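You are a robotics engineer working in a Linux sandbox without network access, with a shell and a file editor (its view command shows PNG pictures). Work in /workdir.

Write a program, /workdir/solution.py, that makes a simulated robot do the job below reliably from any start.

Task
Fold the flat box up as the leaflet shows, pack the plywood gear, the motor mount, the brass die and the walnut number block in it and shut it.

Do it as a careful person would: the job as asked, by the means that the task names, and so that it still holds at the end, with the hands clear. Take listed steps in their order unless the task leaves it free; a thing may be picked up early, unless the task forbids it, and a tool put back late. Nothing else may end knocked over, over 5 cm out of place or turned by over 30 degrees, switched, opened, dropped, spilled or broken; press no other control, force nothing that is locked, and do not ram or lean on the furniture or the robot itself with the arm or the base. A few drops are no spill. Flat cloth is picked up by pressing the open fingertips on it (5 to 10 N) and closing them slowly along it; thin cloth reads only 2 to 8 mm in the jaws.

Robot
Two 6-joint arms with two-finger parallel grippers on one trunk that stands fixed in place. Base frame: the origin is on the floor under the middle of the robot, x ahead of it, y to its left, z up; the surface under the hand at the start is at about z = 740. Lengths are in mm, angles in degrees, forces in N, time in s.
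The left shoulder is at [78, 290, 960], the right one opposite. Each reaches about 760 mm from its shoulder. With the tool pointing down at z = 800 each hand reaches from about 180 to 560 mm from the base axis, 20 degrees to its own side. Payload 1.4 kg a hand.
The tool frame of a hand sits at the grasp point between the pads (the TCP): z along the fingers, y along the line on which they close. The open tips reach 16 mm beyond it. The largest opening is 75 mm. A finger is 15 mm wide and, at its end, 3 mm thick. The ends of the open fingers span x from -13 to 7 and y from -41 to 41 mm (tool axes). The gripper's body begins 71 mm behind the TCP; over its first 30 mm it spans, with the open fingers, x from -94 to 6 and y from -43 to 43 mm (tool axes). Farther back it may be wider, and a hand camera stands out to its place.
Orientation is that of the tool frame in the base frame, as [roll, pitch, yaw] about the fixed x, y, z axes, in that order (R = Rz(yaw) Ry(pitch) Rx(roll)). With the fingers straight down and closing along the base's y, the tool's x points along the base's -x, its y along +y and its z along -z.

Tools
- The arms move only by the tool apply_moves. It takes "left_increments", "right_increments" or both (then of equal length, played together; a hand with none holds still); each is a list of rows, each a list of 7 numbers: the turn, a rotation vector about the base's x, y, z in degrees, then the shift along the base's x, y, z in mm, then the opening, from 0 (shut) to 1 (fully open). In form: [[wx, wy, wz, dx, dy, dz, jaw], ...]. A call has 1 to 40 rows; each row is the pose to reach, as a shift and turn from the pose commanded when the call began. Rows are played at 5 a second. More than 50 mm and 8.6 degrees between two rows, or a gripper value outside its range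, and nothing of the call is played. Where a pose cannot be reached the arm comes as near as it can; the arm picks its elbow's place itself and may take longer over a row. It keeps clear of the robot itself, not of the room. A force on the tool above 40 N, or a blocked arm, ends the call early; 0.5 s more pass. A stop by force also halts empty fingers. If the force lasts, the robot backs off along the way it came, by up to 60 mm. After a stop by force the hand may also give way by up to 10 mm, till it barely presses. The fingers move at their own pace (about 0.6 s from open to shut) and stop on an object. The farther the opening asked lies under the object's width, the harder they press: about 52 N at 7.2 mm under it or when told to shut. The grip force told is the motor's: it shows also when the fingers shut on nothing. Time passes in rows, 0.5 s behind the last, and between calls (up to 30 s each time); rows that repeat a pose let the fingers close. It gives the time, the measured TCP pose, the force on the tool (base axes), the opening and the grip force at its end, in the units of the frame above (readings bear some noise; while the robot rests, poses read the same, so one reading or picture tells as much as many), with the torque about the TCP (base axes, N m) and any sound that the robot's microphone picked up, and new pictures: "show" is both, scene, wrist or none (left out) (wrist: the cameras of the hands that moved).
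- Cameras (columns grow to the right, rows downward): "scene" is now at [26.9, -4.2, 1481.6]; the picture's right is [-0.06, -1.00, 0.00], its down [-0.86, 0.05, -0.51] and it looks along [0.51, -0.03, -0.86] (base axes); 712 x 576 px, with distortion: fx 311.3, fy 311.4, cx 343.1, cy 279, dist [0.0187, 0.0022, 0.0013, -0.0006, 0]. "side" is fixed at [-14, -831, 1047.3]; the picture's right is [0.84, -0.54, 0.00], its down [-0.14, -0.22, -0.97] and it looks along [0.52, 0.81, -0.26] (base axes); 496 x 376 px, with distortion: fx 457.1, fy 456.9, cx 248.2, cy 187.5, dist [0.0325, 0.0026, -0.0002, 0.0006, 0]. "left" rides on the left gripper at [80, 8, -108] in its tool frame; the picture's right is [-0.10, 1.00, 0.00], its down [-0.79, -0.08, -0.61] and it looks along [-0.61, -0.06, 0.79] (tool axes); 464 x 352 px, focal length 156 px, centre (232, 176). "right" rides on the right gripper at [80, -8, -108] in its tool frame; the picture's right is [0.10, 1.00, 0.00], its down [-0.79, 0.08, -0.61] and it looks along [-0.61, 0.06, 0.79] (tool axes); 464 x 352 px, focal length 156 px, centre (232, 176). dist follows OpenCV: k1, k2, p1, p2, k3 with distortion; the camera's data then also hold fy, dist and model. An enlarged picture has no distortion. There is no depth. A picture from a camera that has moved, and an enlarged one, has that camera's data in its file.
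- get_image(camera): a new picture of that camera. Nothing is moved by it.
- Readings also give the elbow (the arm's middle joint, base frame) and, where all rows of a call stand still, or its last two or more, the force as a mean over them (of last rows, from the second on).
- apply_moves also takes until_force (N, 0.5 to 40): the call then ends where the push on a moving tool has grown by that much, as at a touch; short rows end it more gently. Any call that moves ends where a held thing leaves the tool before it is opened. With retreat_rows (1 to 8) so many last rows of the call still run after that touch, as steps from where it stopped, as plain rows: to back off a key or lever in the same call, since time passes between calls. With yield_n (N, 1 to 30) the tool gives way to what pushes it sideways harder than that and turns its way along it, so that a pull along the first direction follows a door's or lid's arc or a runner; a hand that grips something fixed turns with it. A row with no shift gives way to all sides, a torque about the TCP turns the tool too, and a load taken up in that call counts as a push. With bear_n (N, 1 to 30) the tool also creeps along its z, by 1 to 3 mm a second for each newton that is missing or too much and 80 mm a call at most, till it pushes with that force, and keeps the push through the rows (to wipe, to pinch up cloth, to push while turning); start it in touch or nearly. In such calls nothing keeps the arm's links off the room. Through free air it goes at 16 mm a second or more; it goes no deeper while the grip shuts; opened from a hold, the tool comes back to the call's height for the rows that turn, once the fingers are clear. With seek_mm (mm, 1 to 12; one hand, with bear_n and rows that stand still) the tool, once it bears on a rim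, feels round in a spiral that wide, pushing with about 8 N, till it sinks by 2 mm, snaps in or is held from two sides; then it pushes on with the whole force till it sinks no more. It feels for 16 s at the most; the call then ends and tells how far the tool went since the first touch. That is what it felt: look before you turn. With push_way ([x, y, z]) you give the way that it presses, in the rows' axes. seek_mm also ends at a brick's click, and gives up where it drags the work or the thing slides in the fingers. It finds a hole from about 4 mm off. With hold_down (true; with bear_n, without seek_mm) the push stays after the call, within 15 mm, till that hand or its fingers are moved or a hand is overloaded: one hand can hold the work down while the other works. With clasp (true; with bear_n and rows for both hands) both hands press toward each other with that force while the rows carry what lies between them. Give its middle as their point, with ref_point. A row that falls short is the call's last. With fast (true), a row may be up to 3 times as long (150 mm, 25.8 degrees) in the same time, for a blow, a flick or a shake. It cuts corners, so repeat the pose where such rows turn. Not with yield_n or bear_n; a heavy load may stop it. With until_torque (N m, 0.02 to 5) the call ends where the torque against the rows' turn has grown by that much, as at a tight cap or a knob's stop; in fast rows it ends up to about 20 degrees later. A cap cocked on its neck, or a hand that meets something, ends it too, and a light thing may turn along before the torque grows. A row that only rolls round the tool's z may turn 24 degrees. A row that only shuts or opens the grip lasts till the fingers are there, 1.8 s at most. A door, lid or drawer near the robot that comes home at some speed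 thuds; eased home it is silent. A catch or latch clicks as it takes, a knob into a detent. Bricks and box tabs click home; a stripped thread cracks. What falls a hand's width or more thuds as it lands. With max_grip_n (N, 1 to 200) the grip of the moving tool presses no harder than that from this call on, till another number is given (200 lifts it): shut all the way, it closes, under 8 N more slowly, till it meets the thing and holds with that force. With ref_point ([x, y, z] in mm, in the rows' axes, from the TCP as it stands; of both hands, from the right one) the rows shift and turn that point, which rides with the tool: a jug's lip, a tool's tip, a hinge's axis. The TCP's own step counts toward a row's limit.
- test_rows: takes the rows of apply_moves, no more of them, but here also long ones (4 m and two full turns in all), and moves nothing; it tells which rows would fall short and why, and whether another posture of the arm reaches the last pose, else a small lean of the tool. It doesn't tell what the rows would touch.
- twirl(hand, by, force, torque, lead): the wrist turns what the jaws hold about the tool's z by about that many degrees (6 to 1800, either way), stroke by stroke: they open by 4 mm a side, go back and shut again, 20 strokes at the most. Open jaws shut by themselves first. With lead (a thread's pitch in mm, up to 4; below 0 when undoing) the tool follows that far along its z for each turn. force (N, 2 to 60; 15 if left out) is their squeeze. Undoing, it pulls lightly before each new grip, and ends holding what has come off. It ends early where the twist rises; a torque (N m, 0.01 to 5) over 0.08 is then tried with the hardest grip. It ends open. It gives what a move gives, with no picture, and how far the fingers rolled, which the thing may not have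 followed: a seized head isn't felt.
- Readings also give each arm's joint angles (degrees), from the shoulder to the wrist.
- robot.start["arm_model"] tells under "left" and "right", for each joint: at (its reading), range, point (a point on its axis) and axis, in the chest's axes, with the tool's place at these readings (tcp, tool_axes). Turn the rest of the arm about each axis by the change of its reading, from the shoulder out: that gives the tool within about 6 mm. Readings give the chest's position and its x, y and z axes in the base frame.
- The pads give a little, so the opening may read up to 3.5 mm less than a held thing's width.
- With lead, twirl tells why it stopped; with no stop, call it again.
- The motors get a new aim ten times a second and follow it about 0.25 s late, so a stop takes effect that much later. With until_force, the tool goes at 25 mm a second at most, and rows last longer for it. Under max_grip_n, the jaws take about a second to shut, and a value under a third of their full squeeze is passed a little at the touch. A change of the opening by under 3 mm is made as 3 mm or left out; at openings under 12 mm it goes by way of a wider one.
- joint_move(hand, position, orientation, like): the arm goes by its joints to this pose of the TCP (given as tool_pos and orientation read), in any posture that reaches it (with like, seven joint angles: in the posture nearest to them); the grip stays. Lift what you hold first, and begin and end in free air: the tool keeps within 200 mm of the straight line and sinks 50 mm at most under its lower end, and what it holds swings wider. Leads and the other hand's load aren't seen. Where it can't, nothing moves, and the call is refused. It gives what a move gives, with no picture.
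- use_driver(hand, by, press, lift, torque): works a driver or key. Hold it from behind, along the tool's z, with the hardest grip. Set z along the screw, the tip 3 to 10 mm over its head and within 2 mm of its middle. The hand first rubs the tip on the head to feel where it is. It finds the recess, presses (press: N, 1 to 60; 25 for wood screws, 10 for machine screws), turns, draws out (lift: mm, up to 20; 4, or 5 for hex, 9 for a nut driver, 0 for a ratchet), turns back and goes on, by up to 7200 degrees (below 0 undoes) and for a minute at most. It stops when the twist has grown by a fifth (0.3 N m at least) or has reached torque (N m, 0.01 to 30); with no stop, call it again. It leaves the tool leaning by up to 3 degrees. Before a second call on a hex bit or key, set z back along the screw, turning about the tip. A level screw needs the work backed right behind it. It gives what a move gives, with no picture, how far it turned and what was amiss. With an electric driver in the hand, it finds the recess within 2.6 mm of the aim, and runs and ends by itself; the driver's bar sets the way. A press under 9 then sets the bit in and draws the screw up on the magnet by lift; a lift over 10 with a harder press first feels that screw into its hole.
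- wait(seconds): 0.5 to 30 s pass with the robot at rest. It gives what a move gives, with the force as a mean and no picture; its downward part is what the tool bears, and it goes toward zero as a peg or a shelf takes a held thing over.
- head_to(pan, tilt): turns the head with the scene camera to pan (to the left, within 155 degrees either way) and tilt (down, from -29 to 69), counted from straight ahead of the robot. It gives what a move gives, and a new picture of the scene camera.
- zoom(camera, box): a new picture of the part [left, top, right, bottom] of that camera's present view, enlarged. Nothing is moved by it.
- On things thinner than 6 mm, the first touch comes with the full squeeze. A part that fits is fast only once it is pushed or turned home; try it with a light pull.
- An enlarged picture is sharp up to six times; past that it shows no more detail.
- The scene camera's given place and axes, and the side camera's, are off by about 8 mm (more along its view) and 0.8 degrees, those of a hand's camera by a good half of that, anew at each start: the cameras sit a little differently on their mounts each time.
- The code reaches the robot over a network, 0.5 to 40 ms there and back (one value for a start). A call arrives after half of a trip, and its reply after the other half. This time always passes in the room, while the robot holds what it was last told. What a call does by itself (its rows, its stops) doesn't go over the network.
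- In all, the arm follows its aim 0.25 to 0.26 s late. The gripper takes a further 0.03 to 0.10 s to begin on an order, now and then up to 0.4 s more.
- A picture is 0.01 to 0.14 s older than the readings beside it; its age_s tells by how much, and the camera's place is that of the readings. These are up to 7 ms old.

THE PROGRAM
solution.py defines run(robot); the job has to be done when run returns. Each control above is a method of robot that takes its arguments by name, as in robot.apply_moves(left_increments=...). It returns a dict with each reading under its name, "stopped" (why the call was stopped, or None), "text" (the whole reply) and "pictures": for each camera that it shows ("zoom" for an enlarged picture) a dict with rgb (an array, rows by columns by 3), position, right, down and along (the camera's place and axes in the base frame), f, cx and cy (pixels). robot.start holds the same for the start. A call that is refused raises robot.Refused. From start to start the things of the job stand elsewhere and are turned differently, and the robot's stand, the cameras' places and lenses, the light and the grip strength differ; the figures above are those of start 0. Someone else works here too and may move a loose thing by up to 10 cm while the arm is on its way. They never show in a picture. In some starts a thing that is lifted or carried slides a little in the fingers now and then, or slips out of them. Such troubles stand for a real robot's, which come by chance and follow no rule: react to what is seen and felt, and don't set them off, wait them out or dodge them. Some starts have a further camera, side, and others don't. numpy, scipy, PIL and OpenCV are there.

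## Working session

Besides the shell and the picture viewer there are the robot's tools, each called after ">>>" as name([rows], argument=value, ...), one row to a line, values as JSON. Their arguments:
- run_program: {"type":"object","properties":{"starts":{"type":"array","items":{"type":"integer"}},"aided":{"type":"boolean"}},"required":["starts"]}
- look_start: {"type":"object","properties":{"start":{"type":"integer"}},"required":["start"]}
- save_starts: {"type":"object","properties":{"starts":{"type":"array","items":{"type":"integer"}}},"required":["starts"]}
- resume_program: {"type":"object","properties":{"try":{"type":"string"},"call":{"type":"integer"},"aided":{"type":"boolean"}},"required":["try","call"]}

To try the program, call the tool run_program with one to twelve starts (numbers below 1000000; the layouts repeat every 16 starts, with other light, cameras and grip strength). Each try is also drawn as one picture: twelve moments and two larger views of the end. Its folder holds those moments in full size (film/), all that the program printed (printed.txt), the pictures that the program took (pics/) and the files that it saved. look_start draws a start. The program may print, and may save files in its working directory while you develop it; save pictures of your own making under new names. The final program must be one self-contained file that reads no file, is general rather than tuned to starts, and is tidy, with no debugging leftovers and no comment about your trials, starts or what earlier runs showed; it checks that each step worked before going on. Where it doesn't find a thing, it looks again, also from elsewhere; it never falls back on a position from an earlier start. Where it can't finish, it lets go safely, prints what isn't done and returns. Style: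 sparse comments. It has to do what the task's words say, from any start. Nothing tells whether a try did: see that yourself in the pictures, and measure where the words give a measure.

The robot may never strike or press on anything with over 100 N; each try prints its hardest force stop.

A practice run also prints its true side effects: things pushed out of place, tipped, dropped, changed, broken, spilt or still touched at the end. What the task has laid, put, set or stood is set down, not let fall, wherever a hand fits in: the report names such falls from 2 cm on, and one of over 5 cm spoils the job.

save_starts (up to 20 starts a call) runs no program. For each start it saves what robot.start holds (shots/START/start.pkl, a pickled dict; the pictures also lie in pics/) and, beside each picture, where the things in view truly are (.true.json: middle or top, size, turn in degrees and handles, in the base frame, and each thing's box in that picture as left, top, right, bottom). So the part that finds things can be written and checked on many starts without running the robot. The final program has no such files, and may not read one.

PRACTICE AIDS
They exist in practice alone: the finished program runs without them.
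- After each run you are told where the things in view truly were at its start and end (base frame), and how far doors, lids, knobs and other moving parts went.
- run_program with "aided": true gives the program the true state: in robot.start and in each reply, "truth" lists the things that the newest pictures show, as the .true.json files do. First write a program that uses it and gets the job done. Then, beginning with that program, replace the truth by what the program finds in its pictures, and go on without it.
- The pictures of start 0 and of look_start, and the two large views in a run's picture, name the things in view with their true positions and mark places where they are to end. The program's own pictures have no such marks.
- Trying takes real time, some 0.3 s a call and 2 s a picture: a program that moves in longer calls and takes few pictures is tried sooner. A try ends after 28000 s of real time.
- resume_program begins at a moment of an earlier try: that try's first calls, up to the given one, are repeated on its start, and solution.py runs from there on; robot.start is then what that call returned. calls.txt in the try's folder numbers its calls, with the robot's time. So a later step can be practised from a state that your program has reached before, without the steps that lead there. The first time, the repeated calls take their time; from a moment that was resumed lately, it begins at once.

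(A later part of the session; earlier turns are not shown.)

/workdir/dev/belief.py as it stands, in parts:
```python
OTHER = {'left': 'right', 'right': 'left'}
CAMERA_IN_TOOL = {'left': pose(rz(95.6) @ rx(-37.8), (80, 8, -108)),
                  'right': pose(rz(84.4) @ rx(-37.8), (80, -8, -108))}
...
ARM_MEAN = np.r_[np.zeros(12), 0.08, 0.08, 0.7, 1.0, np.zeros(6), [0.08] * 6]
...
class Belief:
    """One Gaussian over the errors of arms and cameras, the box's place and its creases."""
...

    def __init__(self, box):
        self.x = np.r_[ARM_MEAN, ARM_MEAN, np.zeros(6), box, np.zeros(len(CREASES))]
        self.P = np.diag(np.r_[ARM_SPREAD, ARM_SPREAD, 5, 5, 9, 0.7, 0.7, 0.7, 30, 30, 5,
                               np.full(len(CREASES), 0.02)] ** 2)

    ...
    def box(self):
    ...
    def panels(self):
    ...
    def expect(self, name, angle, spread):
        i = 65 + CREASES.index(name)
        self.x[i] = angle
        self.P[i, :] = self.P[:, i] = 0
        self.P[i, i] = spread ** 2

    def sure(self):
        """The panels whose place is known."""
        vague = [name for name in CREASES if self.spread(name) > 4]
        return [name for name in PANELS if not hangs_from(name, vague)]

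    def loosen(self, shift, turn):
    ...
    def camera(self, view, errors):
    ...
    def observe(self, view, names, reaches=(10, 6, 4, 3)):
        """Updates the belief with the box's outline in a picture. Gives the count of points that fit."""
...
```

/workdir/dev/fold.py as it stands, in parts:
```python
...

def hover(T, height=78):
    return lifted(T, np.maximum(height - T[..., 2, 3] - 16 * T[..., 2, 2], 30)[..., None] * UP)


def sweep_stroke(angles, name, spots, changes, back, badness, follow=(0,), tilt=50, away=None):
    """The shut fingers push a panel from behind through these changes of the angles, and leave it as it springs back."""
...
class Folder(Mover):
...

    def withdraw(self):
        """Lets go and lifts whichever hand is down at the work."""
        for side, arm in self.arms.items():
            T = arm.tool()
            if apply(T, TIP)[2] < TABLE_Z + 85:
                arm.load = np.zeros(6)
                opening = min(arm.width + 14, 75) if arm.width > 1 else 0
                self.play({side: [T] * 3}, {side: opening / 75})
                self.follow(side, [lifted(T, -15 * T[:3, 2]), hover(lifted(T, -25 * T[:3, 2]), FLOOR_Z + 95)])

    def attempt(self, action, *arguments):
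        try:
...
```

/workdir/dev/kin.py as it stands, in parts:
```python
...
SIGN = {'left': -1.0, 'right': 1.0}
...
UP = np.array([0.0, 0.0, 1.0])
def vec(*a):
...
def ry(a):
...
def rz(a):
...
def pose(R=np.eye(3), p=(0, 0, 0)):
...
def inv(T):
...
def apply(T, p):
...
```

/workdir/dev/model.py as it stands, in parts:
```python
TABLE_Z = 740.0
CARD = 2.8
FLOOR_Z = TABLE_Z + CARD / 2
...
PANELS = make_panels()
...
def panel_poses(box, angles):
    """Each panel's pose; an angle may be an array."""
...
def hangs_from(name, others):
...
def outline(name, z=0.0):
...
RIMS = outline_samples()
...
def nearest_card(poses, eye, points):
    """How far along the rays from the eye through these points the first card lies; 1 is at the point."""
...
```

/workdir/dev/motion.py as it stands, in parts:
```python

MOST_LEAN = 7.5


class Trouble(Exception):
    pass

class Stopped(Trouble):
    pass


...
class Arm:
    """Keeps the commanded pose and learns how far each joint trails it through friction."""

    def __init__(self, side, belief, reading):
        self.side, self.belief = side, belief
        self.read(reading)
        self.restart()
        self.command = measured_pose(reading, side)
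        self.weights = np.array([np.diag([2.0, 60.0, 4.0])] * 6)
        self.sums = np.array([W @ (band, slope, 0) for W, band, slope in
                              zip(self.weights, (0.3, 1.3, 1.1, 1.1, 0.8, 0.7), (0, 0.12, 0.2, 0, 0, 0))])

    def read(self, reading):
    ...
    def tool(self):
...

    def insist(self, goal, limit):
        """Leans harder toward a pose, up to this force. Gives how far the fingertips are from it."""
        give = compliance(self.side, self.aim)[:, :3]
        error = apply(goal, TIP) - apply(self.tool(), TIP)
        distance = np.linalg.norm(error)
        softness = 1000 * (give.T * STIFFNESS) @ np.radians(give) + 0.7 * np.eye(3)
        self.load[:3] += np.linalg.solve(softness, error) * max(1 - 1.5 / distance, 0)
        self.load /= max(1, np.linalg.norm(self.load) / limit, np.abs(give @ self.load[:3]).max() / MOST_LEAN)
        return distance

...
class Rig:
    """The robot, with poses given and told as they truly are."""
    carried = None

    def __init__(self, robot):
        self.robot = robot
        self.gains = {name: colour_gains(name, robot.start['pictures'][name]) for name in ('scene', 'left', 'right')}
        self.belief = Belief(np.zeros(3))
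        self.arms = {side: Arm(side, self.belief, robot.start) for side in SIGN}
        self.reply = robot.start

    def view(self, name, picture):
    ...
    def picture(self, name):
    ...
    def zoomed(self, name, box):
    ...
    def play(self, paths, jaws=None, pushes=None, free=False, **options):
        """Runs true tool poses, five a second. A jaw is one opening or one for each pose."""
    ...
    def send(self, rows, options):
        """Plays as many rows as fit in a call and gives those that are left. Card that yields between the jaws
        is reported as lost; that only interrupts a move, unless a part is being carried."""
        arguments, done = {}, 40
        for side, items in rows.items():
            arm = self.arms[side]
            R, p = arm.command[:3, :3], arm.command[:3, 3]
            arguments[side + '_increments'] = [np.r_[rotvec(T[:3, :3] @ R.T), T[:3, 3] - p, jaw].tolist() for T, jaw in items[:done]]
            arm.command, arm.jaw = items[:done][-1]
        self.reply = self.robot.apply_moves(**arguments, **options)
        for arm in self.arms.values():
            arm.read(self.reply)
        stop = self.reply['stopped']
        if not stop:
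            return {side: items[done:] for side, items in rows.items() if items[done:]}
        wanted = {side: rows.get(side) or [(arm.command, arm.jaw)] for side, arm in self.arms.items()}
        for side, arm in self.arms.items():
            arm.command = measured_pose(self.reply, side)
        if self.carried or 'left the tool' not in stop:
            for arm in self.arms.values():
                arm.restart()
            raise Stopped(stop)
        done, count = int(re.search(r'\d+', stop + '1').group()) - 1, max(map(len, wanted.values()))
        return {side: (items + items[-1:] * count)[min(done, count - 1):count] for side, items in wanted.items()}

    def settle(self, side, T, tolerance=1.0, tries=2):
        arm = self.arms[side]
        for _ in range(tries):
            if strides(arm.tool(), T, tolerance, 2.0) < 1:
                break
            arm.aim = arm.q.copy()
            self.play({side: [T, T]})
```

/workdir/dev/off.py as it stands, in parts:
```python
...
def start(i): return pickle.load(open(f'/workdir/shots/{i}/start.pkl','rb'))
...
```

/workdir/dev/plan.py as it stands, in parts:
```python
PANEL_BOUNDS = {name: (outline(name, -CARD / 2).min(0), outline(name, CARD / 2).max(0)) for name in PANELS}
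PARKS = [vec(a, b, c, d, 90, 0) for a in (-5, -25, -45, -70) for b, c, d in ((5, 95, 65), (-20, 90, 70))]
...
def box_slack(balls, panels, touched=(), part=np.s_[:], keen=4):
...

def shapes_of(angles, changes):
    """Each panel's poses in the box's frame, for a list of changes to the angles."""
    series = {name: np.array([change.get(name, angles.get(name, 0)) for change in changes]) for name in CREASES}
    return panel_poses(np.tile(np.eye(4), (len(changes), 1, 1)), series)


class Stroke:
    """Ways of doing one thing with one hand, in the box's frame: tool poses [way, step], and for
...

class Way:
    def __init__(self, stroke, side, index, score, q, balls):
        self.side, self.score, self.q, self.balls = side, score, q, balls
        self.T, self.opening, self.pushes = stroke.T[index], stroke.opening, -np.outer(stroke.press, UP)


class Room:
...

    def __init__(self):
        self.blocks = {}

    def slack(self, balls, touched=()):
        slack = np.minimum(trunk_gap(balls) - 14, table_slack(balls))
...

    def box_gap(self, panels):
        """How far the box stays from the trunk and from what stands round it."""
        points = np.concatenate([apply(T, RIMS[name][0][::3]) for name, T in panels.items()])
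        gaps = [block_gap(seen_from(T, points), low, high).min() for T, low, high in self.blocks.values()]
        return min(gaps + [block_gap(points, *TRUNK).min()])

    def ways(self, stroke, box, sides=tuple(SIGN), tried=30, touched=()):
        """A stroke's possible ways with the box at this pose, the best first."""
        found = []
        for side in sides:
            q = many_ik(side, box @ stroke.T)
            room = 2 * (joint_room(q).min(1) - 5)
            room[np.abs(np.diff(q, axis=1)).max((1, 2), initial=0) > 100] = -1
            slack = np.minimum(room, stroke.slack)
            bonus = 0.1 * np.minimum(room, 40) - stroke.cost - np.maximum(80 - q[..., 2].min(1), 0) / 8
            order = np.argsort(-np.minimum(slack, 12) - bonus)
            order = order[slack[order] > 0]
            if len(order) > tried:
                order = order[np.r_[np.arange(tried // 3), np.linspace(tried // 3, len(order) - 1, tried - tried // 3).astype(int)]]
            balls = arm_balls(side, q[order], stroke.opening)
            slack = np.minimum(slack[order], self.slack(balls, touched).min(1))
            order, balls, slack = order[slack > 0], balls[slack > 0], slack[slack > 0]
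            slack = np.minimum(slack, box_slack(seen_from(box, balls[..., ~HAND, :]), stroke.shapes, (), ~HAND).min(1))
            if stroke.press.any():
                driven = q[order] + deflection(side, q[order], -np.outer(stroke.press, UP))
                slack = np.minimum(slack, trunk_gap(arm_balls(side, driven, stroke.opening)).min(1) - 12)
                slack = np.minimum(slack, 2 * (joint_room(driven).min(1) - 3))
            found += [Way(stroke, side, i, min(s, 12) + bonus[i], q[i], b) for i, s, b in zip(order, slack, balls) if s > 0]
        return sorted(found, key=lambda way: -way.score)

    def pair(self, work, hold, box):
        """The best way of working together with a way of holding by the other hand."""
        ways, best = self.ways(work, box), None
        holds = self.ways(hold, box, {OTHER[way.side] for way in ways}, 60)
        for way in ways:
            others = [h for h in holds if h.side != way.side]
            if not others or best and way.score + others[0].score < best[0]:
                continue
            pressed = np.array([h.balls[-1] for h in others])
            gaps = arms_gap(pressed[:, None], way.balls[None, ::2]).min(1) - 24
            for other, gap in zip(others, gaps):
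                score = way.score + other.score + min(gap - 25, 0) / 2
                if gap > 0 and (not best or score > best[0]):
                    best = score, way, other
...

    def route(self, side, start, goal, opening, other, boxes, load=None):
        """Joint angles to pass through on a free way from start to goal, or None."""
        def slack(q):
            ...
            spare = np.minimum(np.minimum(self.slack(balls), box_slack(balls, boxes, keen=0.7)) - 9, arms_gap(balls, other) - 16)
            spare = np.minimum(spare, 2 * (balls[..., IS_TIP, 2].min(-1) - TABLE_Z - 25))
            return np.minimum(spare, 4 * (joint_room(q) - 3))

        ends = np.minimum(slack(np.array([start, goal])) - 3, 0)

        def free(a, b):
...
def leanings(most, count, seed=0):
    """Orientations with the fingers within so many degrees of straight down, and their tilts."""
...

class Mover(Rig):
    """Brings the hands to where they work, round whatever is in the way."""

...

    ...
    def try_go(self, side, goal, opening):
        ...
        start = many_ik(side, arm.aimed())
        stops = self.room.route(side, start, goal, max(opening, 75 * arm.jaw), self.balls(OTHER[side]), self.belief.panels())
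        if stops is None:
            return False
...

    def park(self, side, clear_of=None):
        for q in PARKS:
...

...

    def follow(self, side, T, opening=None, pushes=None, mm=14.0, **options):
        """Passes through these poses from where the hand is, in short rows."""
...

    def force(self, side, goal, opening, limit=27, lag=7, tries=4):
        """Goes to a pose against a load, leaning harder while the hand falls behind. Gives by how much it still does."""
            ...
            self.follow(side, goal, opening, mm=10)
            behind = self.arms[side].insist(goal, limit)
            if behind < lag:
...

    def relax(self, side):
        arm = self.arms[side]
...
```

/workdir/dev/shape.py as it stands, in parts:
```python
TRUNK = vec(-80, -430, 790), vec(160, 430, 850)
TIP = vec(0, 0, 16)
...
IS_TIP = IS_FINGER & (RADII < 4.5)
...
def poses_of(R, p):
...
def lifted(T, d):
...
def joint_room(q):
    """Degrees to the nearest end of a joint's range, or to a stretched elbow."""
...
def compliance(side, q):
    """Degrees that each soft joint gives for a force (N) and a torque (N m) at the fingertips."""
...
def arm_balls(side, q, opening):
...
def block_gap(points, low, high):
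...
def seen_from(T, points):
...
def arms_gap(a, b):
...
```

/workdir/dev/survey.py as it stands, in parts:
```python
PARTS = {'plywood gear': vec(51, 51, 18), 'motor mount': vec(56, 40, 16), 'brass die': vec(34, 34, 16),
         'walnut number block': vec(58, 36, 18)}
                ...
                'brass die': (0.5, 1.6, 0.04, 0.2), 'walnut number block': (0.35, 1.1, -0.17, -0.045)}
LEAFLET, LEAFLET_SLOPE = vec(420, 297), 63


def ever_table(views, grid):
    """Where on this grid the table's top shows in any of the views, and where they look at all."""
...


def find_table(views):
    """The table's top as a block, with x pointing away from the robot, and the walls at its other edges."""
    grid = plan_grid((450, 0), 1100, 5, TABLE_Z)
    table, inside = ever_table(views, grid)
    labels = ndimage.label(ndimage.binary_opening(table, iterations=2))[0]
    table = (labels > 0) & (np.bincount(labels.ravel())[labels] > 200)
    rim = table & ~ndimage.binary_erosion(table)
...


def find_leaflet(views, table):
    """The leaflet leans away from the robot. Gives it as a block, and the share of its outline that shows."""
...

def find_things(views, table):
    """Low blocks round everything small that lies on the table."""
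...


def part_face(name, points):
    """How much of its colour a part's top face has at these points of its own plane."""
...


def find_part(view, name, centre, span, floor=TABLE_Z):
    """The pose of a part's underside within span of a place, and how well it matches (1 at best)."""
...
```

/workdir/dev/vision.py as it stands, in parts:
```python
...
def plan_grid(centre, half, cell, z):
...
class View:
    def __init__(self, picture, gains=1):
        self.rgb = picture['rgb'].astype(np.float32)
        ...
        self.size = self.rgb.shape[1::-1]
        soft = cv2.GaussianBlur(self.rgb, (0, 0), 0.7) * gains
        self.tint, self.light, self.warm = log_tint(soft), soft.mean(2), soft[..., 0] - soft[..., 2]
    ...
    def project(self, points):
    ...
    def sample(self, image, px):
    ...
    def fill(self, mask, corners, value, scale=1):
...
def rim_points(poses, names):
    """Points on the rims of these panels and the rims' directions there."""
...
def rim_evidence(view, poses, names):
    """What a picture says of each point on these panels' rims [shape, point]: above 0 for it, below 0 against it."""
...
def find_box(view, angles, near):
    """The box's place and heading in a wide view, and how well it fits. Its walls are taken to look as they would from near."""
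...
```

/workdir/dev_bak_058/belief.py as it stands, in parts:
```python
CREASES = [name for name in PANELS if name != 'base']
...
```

```bash
cd /workdir/dev; python3 - <<'E'
s=open('vision.py').read()
s=s.replace("soft = cv2.GaussianBlur(self.rgb, (0, 0), 0.7) * gains","soft = np.minimum(cv2.GaussianBlur(self.rgb, (0, 0), 0.7) * gains, 255 * np.min(gains))")
s=s.replace("def __init__(self, picture, gains=1):","def __init__(self, picture, gains=np.float32(1)):")
open('vision.py','w').write(s)

s=open('survey.py').read()
s=s.replace("vec(420, 297), 63","vec(420, 335), 63")
a=s.index('def ever_table('); b=s.index('def find_table(')
s=s[:a]+s[b:]
s=s.replace('''    table, inside = ever_table(views, grid)
    labels = ndimage.label(ndimage.binary_opening(table, iterations=2))[0]
''','''    px = views[-1].project(grid)
    table, inside = views[-1].sample(np.max([view.table for view in views], 0), px) > 0.5, views[-1].inside(px)
    labels = ndimage.label(ndimage.binary_opening(table, iterations=2))[0]
''')
a=s.index('def find_things('); b=s.index('def part_face(')
s=s[:a]+'''def find_things(view, table, known):
    """Low blocks round the small, coloured things on the table, apart from the outlines that are known."""
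    mask = np.zeros(view.size[::-1], np.uint8)
    for corners in known:
        view.fill(mask, corners, 1)
    grid = plan_grid((450, 0), 900, 3, TABLE_Z)
    px = view.project(grid)
    coloured = (np.abs(view.tint) > 0.25) | (view.hue > 0.1)
    other = view.sample(coloured * (1 - view.table), px) > 0.5
    other &= (block_gap(apply(inv(table[0]), grid), *table[1:]) < -10) & ~ndimage.binary_dilation(view.sample(mask, px), iterations=5)
    labels = ndimage.label(ndimage.binary_opening(ndimage.binary_fill_holes(other), iterations=3))[0]
    things = []
    for number, window in enumerate(ndimage.find_objects(labels), 1):
        centre, size, turn = cv2.minAreaRect(np.float32(grid[window][labels[window] == number][:, :2]))
        if max(size) < 190:
            things.append((pose(rz(turn), (*centre, TABLE_Z)), -vec(*size, 0) / 2, vec(*size, 64) / 2))
    return things


def top_of(block):
    T, low, high = block
    return apply(T, [(x, y, high[2]) for x, y in (low[:2], (high[0], low[1]), high[:2], (low[0], high[1]))])


def is_gone(view, block):
    """Whether the bare table shows where something lay."""
    T, low, high = block
    points = plan_grid((0, 0), 0.6 * high[:2], 3, high[2] / 2).reshape(-1, 3)
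    return view.sample(view.table, view.project(apply(T, points))).mean() > 0.6


'''+s[b:]
open('survey.py','w').write(s)

s=open('motion.py').read()
s=s.replace("MOST_LEAN = 7.5\n\n\n","")
s=s.replace("/ MOST_LEAN","/ self.most_lean")
s=s.replace('''through friction."""

''','''through friction."""
    most_lean = 7.5

''')
s=s.replace('''class Stopped(Trouble):
    pass
''','''class Mishap(Trouble):
    """A step went wrong, but can be tried again."""
''').replace("raise Stopped(stop)","raise Mishap(stop)")
s=s.replace('''    def insist(self, goal, limit):
        """Leans harder toward a pose, up to this force. Gives how far the fingertips are from it."""
        give = compliance(self.side, self.aim)[:, :3]
        error = apply(goal, TIP) - apply(self.tool(), TIP)
        distance = np.linalg.norm(error)
''','''    def insist(self, goal, limit, upward=True):
        """Leans harder toward a pose, up to this force. Gives how far the fingertips are from it."""
        give = compliance(self.side, self.aim)[:, :3]
        error = apply(goal, TIP) - apply(self.tool(), TIP)
        if error[2] > 0 and not upward:
            self.load[2] = error[2] = 0
        distance = np.linalg.norm(error) + 1e-6
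''')
a=s.index('    def settle(')
s=s[:a].rstrip('\n')+'\n'
s=s.replace('''        stop = self.reply['stopped']
''','''        stop = self.reply['stopped']
        self.clicks += len(re.findall('click', self.reply['text']))
''').replace("    carried = None\n","    carried, clicks = None, 0\n")
open('motion.py','w').write(s)

s=open('plan.py').read()
s=s.replace('''class Way:
    def __init__(self, stroke, side, index, score, q, balls):
''','''class Way:
    """One of a stroke's ways, by one hand."""

    def __init__(self, stroke, side, index, score, q, balls):
''')
s=s.replace('''        self.blocks = {}

''','''        self.blocks, self.table = {}, None

    def inset(self, points):
        """How far inside the table's edge these points lie."""
        return -block_gap(apply(inv(self.table[0]), points), *self.table[1:])

''')
s=s.replace('''    def box_gap(self, panels):
        """How far the box stays from the trunk and from what stands round it."""
        points = np.concatenate([apply(T, RIMS[name][0][::3]) for name, T in panels.items()])
        gaps = [block_gap(seen_from(T, points), low, high).min() for T, low, high in self.blocks.values()]
        return min(gaps + [block_gap(points, *TRUNK).min()])
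''','''    def gap(self, points, but=()):
        """How far these points are from the trunk and from what stands round the box."""
        gaps = [block_gap(apply(inv(T), points), low, high) for name, (T, low, high) in self.blocks.items() if name not in but]
        return np.min(gaps + [block_gap(points, *TRUNK)], 0)
''')
s=s.replace('''                slack = np.minimum(slack, 2 * (joint_room(driven).min(1) - 3))
''','''                slack = np.minimum(slack, 2 * (joint_room(driven).min(1) - 3))
                slack = np.minimum(slack, self.inset(balls[:, stroke.press > 0][:, :, IS_TIP]).max(2).min(1) - 4)
''')
s=s.replace('''    def pair(self, work, hold, box):
        """The best way of working together with a way of holding by the other hand."""
        ways, best = self.ways(work, box), None
        holds = self.ways(hold, box, {OTHER[way.side] for way in ways}, 60)
''','''    def pair(self, ways, hold, box):
        """The best of these ways together with a way of holding by the other hand, and their score."""
        holds, best = self.ways(hold, box, sorted({OTHER[way.side] for way in ways}), 60), None
''')
s=s.replace("def route(self, side, start, goal, opening, other, boxes, load=None):","def route(self, side, start, goal, opening, other, boxes, loaded):")
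s=s.replace('''            spare = np.minimum(spare, 2 * (balls[..., IS_TIP, 2].min(-1) - TABLE_Z - 25))
''','''            spare = np.minimum(spare, 2 * (balls[..., IS_TIP, 2].min(-1) - TABLE_Z - 25))
            if loaded:
                load = balls[..., IS_TIP, :].mean(-2) + 10 * UP
                spare = np.minimum(spare, np.minimum(self.gap(load), card_gap(load, boxes)) - 42)
''')
s=s.replace('''def shapes_of(''','''def card_gap(points, panels):
    return np.min([block_gap(apply(inv(T), points), *PANEL_BOUNDS[name]) for name, T in panels.items()], 0)


def shapes_of(''')
s=s.replace('''        stops = self.room.route(side, start, goal, max(opening, 75 * arm.jaw), self.balls(OTHER[side]), self.belief.panels())
''','''        widest = max(opening, 75 * arm.jaw, arm.width)
        stops = self.room.route(side, start, goal, widest, self.balls(OTHER[side]), self.belief.panels(), self.carried)
''')
a=s.index('    def park('); b=s.index('    def follow(')
s=s[:a]+'''    def park(self, side, clear_of=None, parks=PARKS):
        for q in parks:
            balls = arm_balls(side, q, 75)
            spare = min(self.room.slack(balls), box_slack(balls, self.belief.panels()))
            if spare > 15 and (clear_of is None or arms_gap(balls, clear_of).min() > 35):
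                if self.try_go(side, q, 75 * self.arms[side].jaw):
                    return True
        return False

    def make_room(self, way):
        if arms_gap(self.balls(OTHER[way.side]), way.balls).min() < 30:
            if not self.park(OTHER[way.side], way.balls) and not (self.park(way.side) and self.park(OTHER[way.side], way.balls)):
                raise Mishap('the arms are in each other\\'s way')

    def go(self, way, step=0, opening=None, alone=True):
        """Brings a hand to a pose of its way; if it works alone, the other arm may have to give way."""
        move = lambda: self.try_go(way.side, way.q[step], way.opening[step] if opening is None else opening)
        if not (move() or alone and self.park(OTHER[way.side], way.balls) and move() or self.park(way.side) and move()):
            raise Mishap('there is no free way for the %s hand' % way.side)

'''+s[b:]
s=s.replace("def force(self, side, goal, opening, limit=27, lag=7, tries=4):","def force(self, side, goal, opening, limit, lag, tries=4, upward=True):")
s=s.replace(".insist(goal, limit)",".insist(goal, limit, upward)")
a=s.index('    def relax(')
s=s[:a]+'''    def withdraw(self):
        """Lets go and lifts whichever hand is down at the work."""
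        self.carried = None
        for side, arm in self.arms.items():
            T = arm.tool()
            if apply(T, TIP)[2] < TABLE_Z + 75:
                arm.load = np.zeros(6)
                opening = min(arm.width + 14, 75) if arm.width > 1 else 0
                self.play({side: [T] * 3}, {side: opening / 75})
                self.follow(side, [lifted(T, -15 * T[:3, 2]), hover(lifted(T, -25 * T[:3, 2]), FLOOR_Z + 95)])
'''
s=s.replace('''class Mover(Rig):''','''def hover(T, height=78):
    return lifted(T, np.maximum(height - T[..., 2, 3] - 16 * T[..., 2, 2], 30)[..., None] * UP)


class Mover(Rig):''')
open('plan.py','w').write(s)
E
cat > watch.py <<'E'


SIDES, WINGS = ('side+', 'side-'), ('wing+', 'wing-')
FRONT_EARS, BACK_EARS = ('front_ear+', 'front_ear-'), ('back_ear+', 'back_ear-')
ROLL = 'front', 'top', 'inner'
GROUPS = [(name,) for name in SIDES] + [('back', 'lid'), ROLL] + [(name,) for name in FRONT_EARS + BACK_EARS + WINGS + ('flap',)]


def rolled(front, fold):
    top = np.minimum(fold, 22 + 0.35 * (fold - 22)) if np.ndim(fold) else min(fold, 22 + 0.35 * (fold - 22))
    return {'front': front, 'top': top, 'inner': fold - top}


def trial_angles(belief, group):
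    """Angles to try for creases that are found together, and what speaks against each beforehand."""
    def round_about(names, least, step, most):
        middle, spread = sum(belief[name] for name in names), max(np.hypot(belief.spread(names[0]), belief.spread(names[-1])) / 1.4, 2)
        reach = max(3.5 * spread, least)
        values = middle + step * np.arange(-(reach // step), reach // step + 1)
        values = values[(values > min(middle, 0) - 7) & (values < max(most, middle + 1))]
        return values, np.minimum(((values - middle) / spread) ** 2 / 2, 4 if spread > 4 else 7)

    if len(group) == 1:
        values, against = round_about(group, 130, 1.5, 125)
        return {group[0]: values}, against
    first, against_first = round_about(group[:1], 12, 2.5 if group == ROLL else 1.5, 97)
    second, against_second = round_about(group[1:], 12, 4 if group == ROLL else 2, 186 if group == ROLL else 97)
    first, second = (a.ravel() for a in np.meshgrid(first, second, indexing='ij'))
    return rolled(first, second) if group == ROLL else dict(zip(group, (first, second))), np.add.outer(against_first, against_second).ravel()


def view_stroke(angles, targets, seed, crease=None):
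    """Poses from which a hand's camera sees points of the box's frame, and if asked, how a crease stands."""
    R, rng = leanings(55, 700, seed)[0], np.random.default_rng(seed)
    distance = rng.uniform(190, 430, (len(R), 1))
    eyes = targets[rng.integers(len(targets), size=len(R))] - R @ ry(-14)[:, 2] * distance
    T = poses_of(R, eyes - R @ CAMERA_IN_TOOL['left'][:3, 3])
    cost = (distance[:, 0] - 190) / 50
    if crease:
        poses, names = panel_poses(np.eye(4), angles), [crease, 'inner'] if crease in ROLL else [crease]
        points, along = rim_points(poses, names)
        moved = rim_points(panel_poses(np.eye(4), {**angles, crease: angles[crease] + 1}), names)[0] - points
        rays = points - eyes[:, None]
        shown = nearest_card(poses, eyes, points + 0 * rays) > 0.97
        gain = (shown * np.abs((np.cross(rays, along) * moved).sum(-1)) / (rays * rays).sum(-1)).sum(1)
        cost = 16 * (1 - gain / (gain.max() + 1e-9))
    stroke = Stroke(T[:, None], 0, shapes_of(angles, [{}]), cost=cost)
    keep = (card_gap(stroke.T[:, 0, :3, 3], panel_poses(np.eye(4), angles)) > 50) & (stroke.T[:, 0, 2, 3] > 90)
    stroke.T, stroke.slack, stroke.cost = stroke.T[keep], stroke.slack[keep], stroke.cost[keep]
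    return stroke


class Watcher(Mover):
    """Keeps track of the box, the parts and the room."""

    def __init__(self, robot):
        super().__init__(robot)
        self.views, self.glances, self.packed = [], 0, []
        self.wide = self.view('scene', robot.start['pictures']['scene'])

    def part_pose(self, name):
        return self.room.blocks[name][0]

    def set_part(self, name, T):
        self.room.blocks[name] = T, PARTS[name] * (-0.5, -0.5, 0), PARTS[name] * (0.5, 0.5, 1)

    def close_up(self, points):
        """The scene camera's picture, enlarged round these points."""
        px = self.wide.project(points)
        middle = np.clip((px.min(0) + px.max(0)) / 2, 0, self.wide.size)
        half = np.array(self.wide.size) * np.clip((np.ptp(px, axis=0) / self.wide.size).max() * 0.58, 1 / 12, 0.5)
        middle = np.clip(middle, half, self.wide.size - half)
        return self.zoomed('scene', np.r_[middle - half, middle + half])

    def fit(self, view, reaches=(10, 6, 4, 3)):
        """Updates the belief with a picture, unless the two can't be brought to agree."""
        belief = self.belief
        before = belief.x.copy(), belief.P.copy()
        belief.observe(view, belief.sure(), reaches)
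        said = rim_evidence(view, belief.panels(), belief.sure())
        if (said == -1).sum() < 12 + 0.45 * (said > 0.3).sum():
            return True
        belief.x, belief.P = before
        view.T = belief.camera(view, belief[view.name])
        return False

    def locate(self):
        """Finds the box anywhere on the table."""
        belief = self.belief
        before = belief.x.copy(), belief.P.copy()
        self.wide.T = belief.camera(self.wide, belief['scene'])
        place, match = find_box(self.wide, belief.angles(), belief['box'][:2])
        belief.put_box(place, 15, 4)
        if match > 0.4 and self.fit(self.wide):
            self.views = []
            return True
        belief.x, belief.P = before
        return False

    def look(self, *cameras):
        for name in cameras:
            view = self.close_up(rim_points(self.belief.panels(), PANELS)[0][0]) if name == 'scene' else self.picture(name)
            self.belief.loosen(0.5, 0.1)
            if not self.fit(view, (14, 8, 4, 3)):
                self.wide = self.picture('scene')
                self.locate()
                view.T = self.belief.camera(view, self.belief[name])
                self.fit(view)
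            self.views = self.views[-4:] + [view]
        for group in GROUPS:
            self.gauge(group)

    def gauge(self, group):
        """Tries angles for these creases on the pictures taken since the box was last touched."""
        belief = self.belief
        vague = [name for name in belief.vague() if name not in group]
        if hangs_from(group[0], vague):
            return
        names = [name for name in PANELS if hangs_from(name, group) and not hangs_from(name, vague)]
        trials, against = trial_angles(belief, group)
        poses = panel_poses(belief.box(), {**belief.angles(), **trials})
        score = sum(rim_evidence(view, poses, names).sum(1) for view in self.views) - against
        best, points = score.argmax(), rim_points(poses, names)[0]
        others = np.linalg.norm(points - points[best], axis=-1).max(1) > 7
        clear = score[best] - score[others].max() > 5
        if set(group) & set(belief.vague()) or clear and others[against.argmin()]:
            for name in group:
                if clear:
                    belief.expect(name, trials[name][best], 2.5)
                belief.guess[name] = trials[name][best]
            if clear:
                for view in self.views:
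                    belief.observe(view, names, (3, 3))

    def disturb(self, changes={}, shift=3):
        """The box has been touched; changes gives the expected angle and spread of the creases worked on."""
        belief, self.views = self.belief, []
        belief.loosen(shift, shift / 3)
        for name in CREASES:
            if name in changes:
                belief.expect(name, *changes[name])
            elif abs(belief[name]) > 4 or PANELS[name][0] in changes:
                belief.expect(name, belief[name], max(belief.spread(name), 2))

    def glance(self, targets, crease=None, sides=tuple(SIGN), used=()):
        """Brings a hand's camera to where it sees these points, by a short move or, to calibrate, in a posture unlike those used."""
        self.glances += 1
        ways = self.room.ways(view_stroke(self.belief.angles(), np.reshape(targets, (-1, 3)), self.glances, crease), self.belief.box(), sides, 60)

        def merit(way):
            move = np.abs((way.q[0] - self.arms[way.side].q) * (1.2, 1.2, 1, 0.8, 0.8, 0.7)).max()
            novelty = min([np.linalg.norm((way.q[0] - q) * (2, 1, 1, 1, 1.3, 0.6)) for q in used], default=0)
            return way.score - move / 14 + min(novelty, 100) / 4 - 4 * (arms_gap(self.balls(OTHER[way.side]), way.balls).min() < 30)

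        for way in sorted(ways, key=merit, reverse=True)[:8]:
            if arms_gap(self.balls(OTHER[way.side]), way.balls).min() >= 30 or self.park(OTHER[way.side], way.balls):
                if self.try_go(way.side, way.q[0], 0):
                    return way.side

    def measure(self, side):
        """Looks until it is known how every crease stands, or takes the best guess."""
        belief = self.belief
        self.look(side, 'scene')
        for turn in range(9):
            vague = [group for group in GROUPS if set(group) & set(belief.vague())]
            if not vague:
                return
            crease = 'inner' if vague[0] == ROLL else vague[0][-1]
            angles = {**belief.angles(), **{name: belief.guess.get(name, belief[name]) for name in vague[0]}}
            side = self.glance(rim_points(panel_poses(np.eye(4), angles), [crease])[0][0].mean(0), crease)
            if side:
                self.look(side)
            if turn % 3 == 2 and set(vague[0]) & set(belief.vague()):
                self.settle_for(vague[0])
        self.settle_for(belief.vague())

    def settle_for(self, names):
        for name in names:
            self.belief.expect(name, self.belief.guess.get(name, self.belief[name]), 3.9)

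    def calibrate(self, side, count):
        """Pictures of the box from many postures tell how the arm and its camera truly stand."""
        spots = np.array([(u, v, 0) for u in (-200, -100, 0, 80, 150) for v in (-70, 0, 70)])
        spots, used = spots[apply(self.belief.box(), spots)[:, 0] > 230], []
        for _ in range(count):
            if self.glance(spots, sides=[side], used=used):
                used.append(self.arms[side].q)
                first = self.belief.P[self.belief.parts[side], self.belief.parts[side]].diagonal()[3] > 3
                self.fit(self.picture(side), (24, 14, 8, 4, 3) if first else (16, 8, 4, 3))

    def map_room(self, views):
        for view in views:
            view.T = self.belief.camera(view, self.belief['scene'])
        self.room.table, self.room.blocks = find_table(views)
        leaflet, shown = find_leaflet(views, self.room.table)
        if shown > 0.1:
            self.room.blocks['leaflet'] = leaflet
        for view in views[::-1]:
            self.map_things(view)

    def map_things(self, view):
        """Notes the loose things that have gone from their places and those that have come into view."""
        blocks = self.room.blocks
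        for name, block in list(blocks.items()):
            if block[2][2] < 40 and name != 'leaflet' and is_gone(view, block):
                del blocks[name]
        for name in PARTS:
            if name not in blocks:
                self.spot(name, view, (500, 0), 600, 0.75)
        known = [apply(T, outline(name)) for name, T in self.belief.panels().items()]
        for block in find_things(view, self.room.table, known + [top_of(blocks[name]) for name in ['leaflet', *PARTS] if name in blocks]):
            near = [name for name in blocks if name.startswith('thing') and block_gap(apply(inv(blocks[name][0]), block[0][:3, 3]), *blocks[name][1:]) < 10]
            if not near or block[2][:2].prod() > blocks[near[0]][2][:2].prod():
                blocks[near[0] if near else 'thing %d' % (self.glances + len(blocks) * 1000)] = block

    def spot(self, name, view, near, span, least=0.7):
        """Looks for a part in a picture, on the table or on the card."""
        T, match = find_part(view, name, near, span)
        if match < least or self.room.inset(T[:3, 3]) < 0:
            return False
        if card_gap(T[:3, 3], self.belief.panels()) < 3:
            T = find_part(view, name, T[:3, 3], 8, TABLE_Z + CARD)[0]
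        self.set_part(name, T)
        return True

    def survey(self):
        """Finds everything and calibrates the arms, with looks past each arm in turn."""
        self.belief.put_box((350, 0, 0), 30, 5)
        if not self.locate():
            raise Trouble('the flat box is not to be seen')
        views = [self.wide]
        self.map_room(views)
        for side in ('right', 'left'):
            self.fit(self.view(side, self.robot.start['pictures'][side]), (24, 14, 8, 4, 3))
        for side in ('left', 'right'):
            self.park(side, parks=PARKS[::-1])
        for side in (None, 'right', 'left'):
            if side:
                self.park(OTHER[side], parks=PARKS[::-1])
                self.calibrate(side, 9)
            self.wide = self.picture('scene')
            self.fit(self.wide)
            self.look('scene')
            views.append(self.wide)
            self.map_room(views)
E
python3 - <<'E'
s=open('/workdir/dev/watch.py').read()
s=s.replace("top = np.minimum(fold, 22 + 0.35 * (fold - 22)) if np.ndim(fold) else min(fold, 22 + 0.35 * (fold - 22))","top = np.minimum(fold, 22 + 0.35 * (fold - 22))")
open('/workdir/dev/watch.py','w').write(s)
s=open('/workdir/dev/belief.py').read()
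s=s.replace('''    def sure(self):
        """The panels whose place is known."""
        vague = [name for name in CREASES if self.spread(name) > 4]
        return [name for name in PANELS if not hangs_from(name, vague)]
''','''    def vague(self):
        return [name for name in CREASES if self.spread(name) > 4]

    def sure(self):
        """The panels whose place is known."""
        return [name for name in PANELS if not hangs_from(name, self.vague())]

    def put_box(self, place, shift, turn):
        self.x[62:65] = place
        self.P[62:65, :] = self.P[:, 62:65] = 0
        self.loosen(shift, turn)
''')
s=s.replace('''    def __init__(self, box):
        self.x = np.r_[ARM_MEAN, ARM_MEAN, np.zeros(6), box, np.zeros(len(CREASES))]
''','''    def __init__(self):
        self.guess = {}
        self.x = np.r_[ARM_MEAN, ARM_MEAN, np.zeros(9 + len(CREASES))]
''')
s=s.replace("        self.x[i] = angle\n","        self.x[i] = self.guess[name] = angle\n")
open('/workdir/dev/belief.py','w').write(s)
s=open('/workdir/dev/motion.py').read()
s=s.replace("Belief(np.zeros(3))","Belief()")
open('/workdir/dev/motion.py','w').write(s)
E
```

```text
(no output)
```

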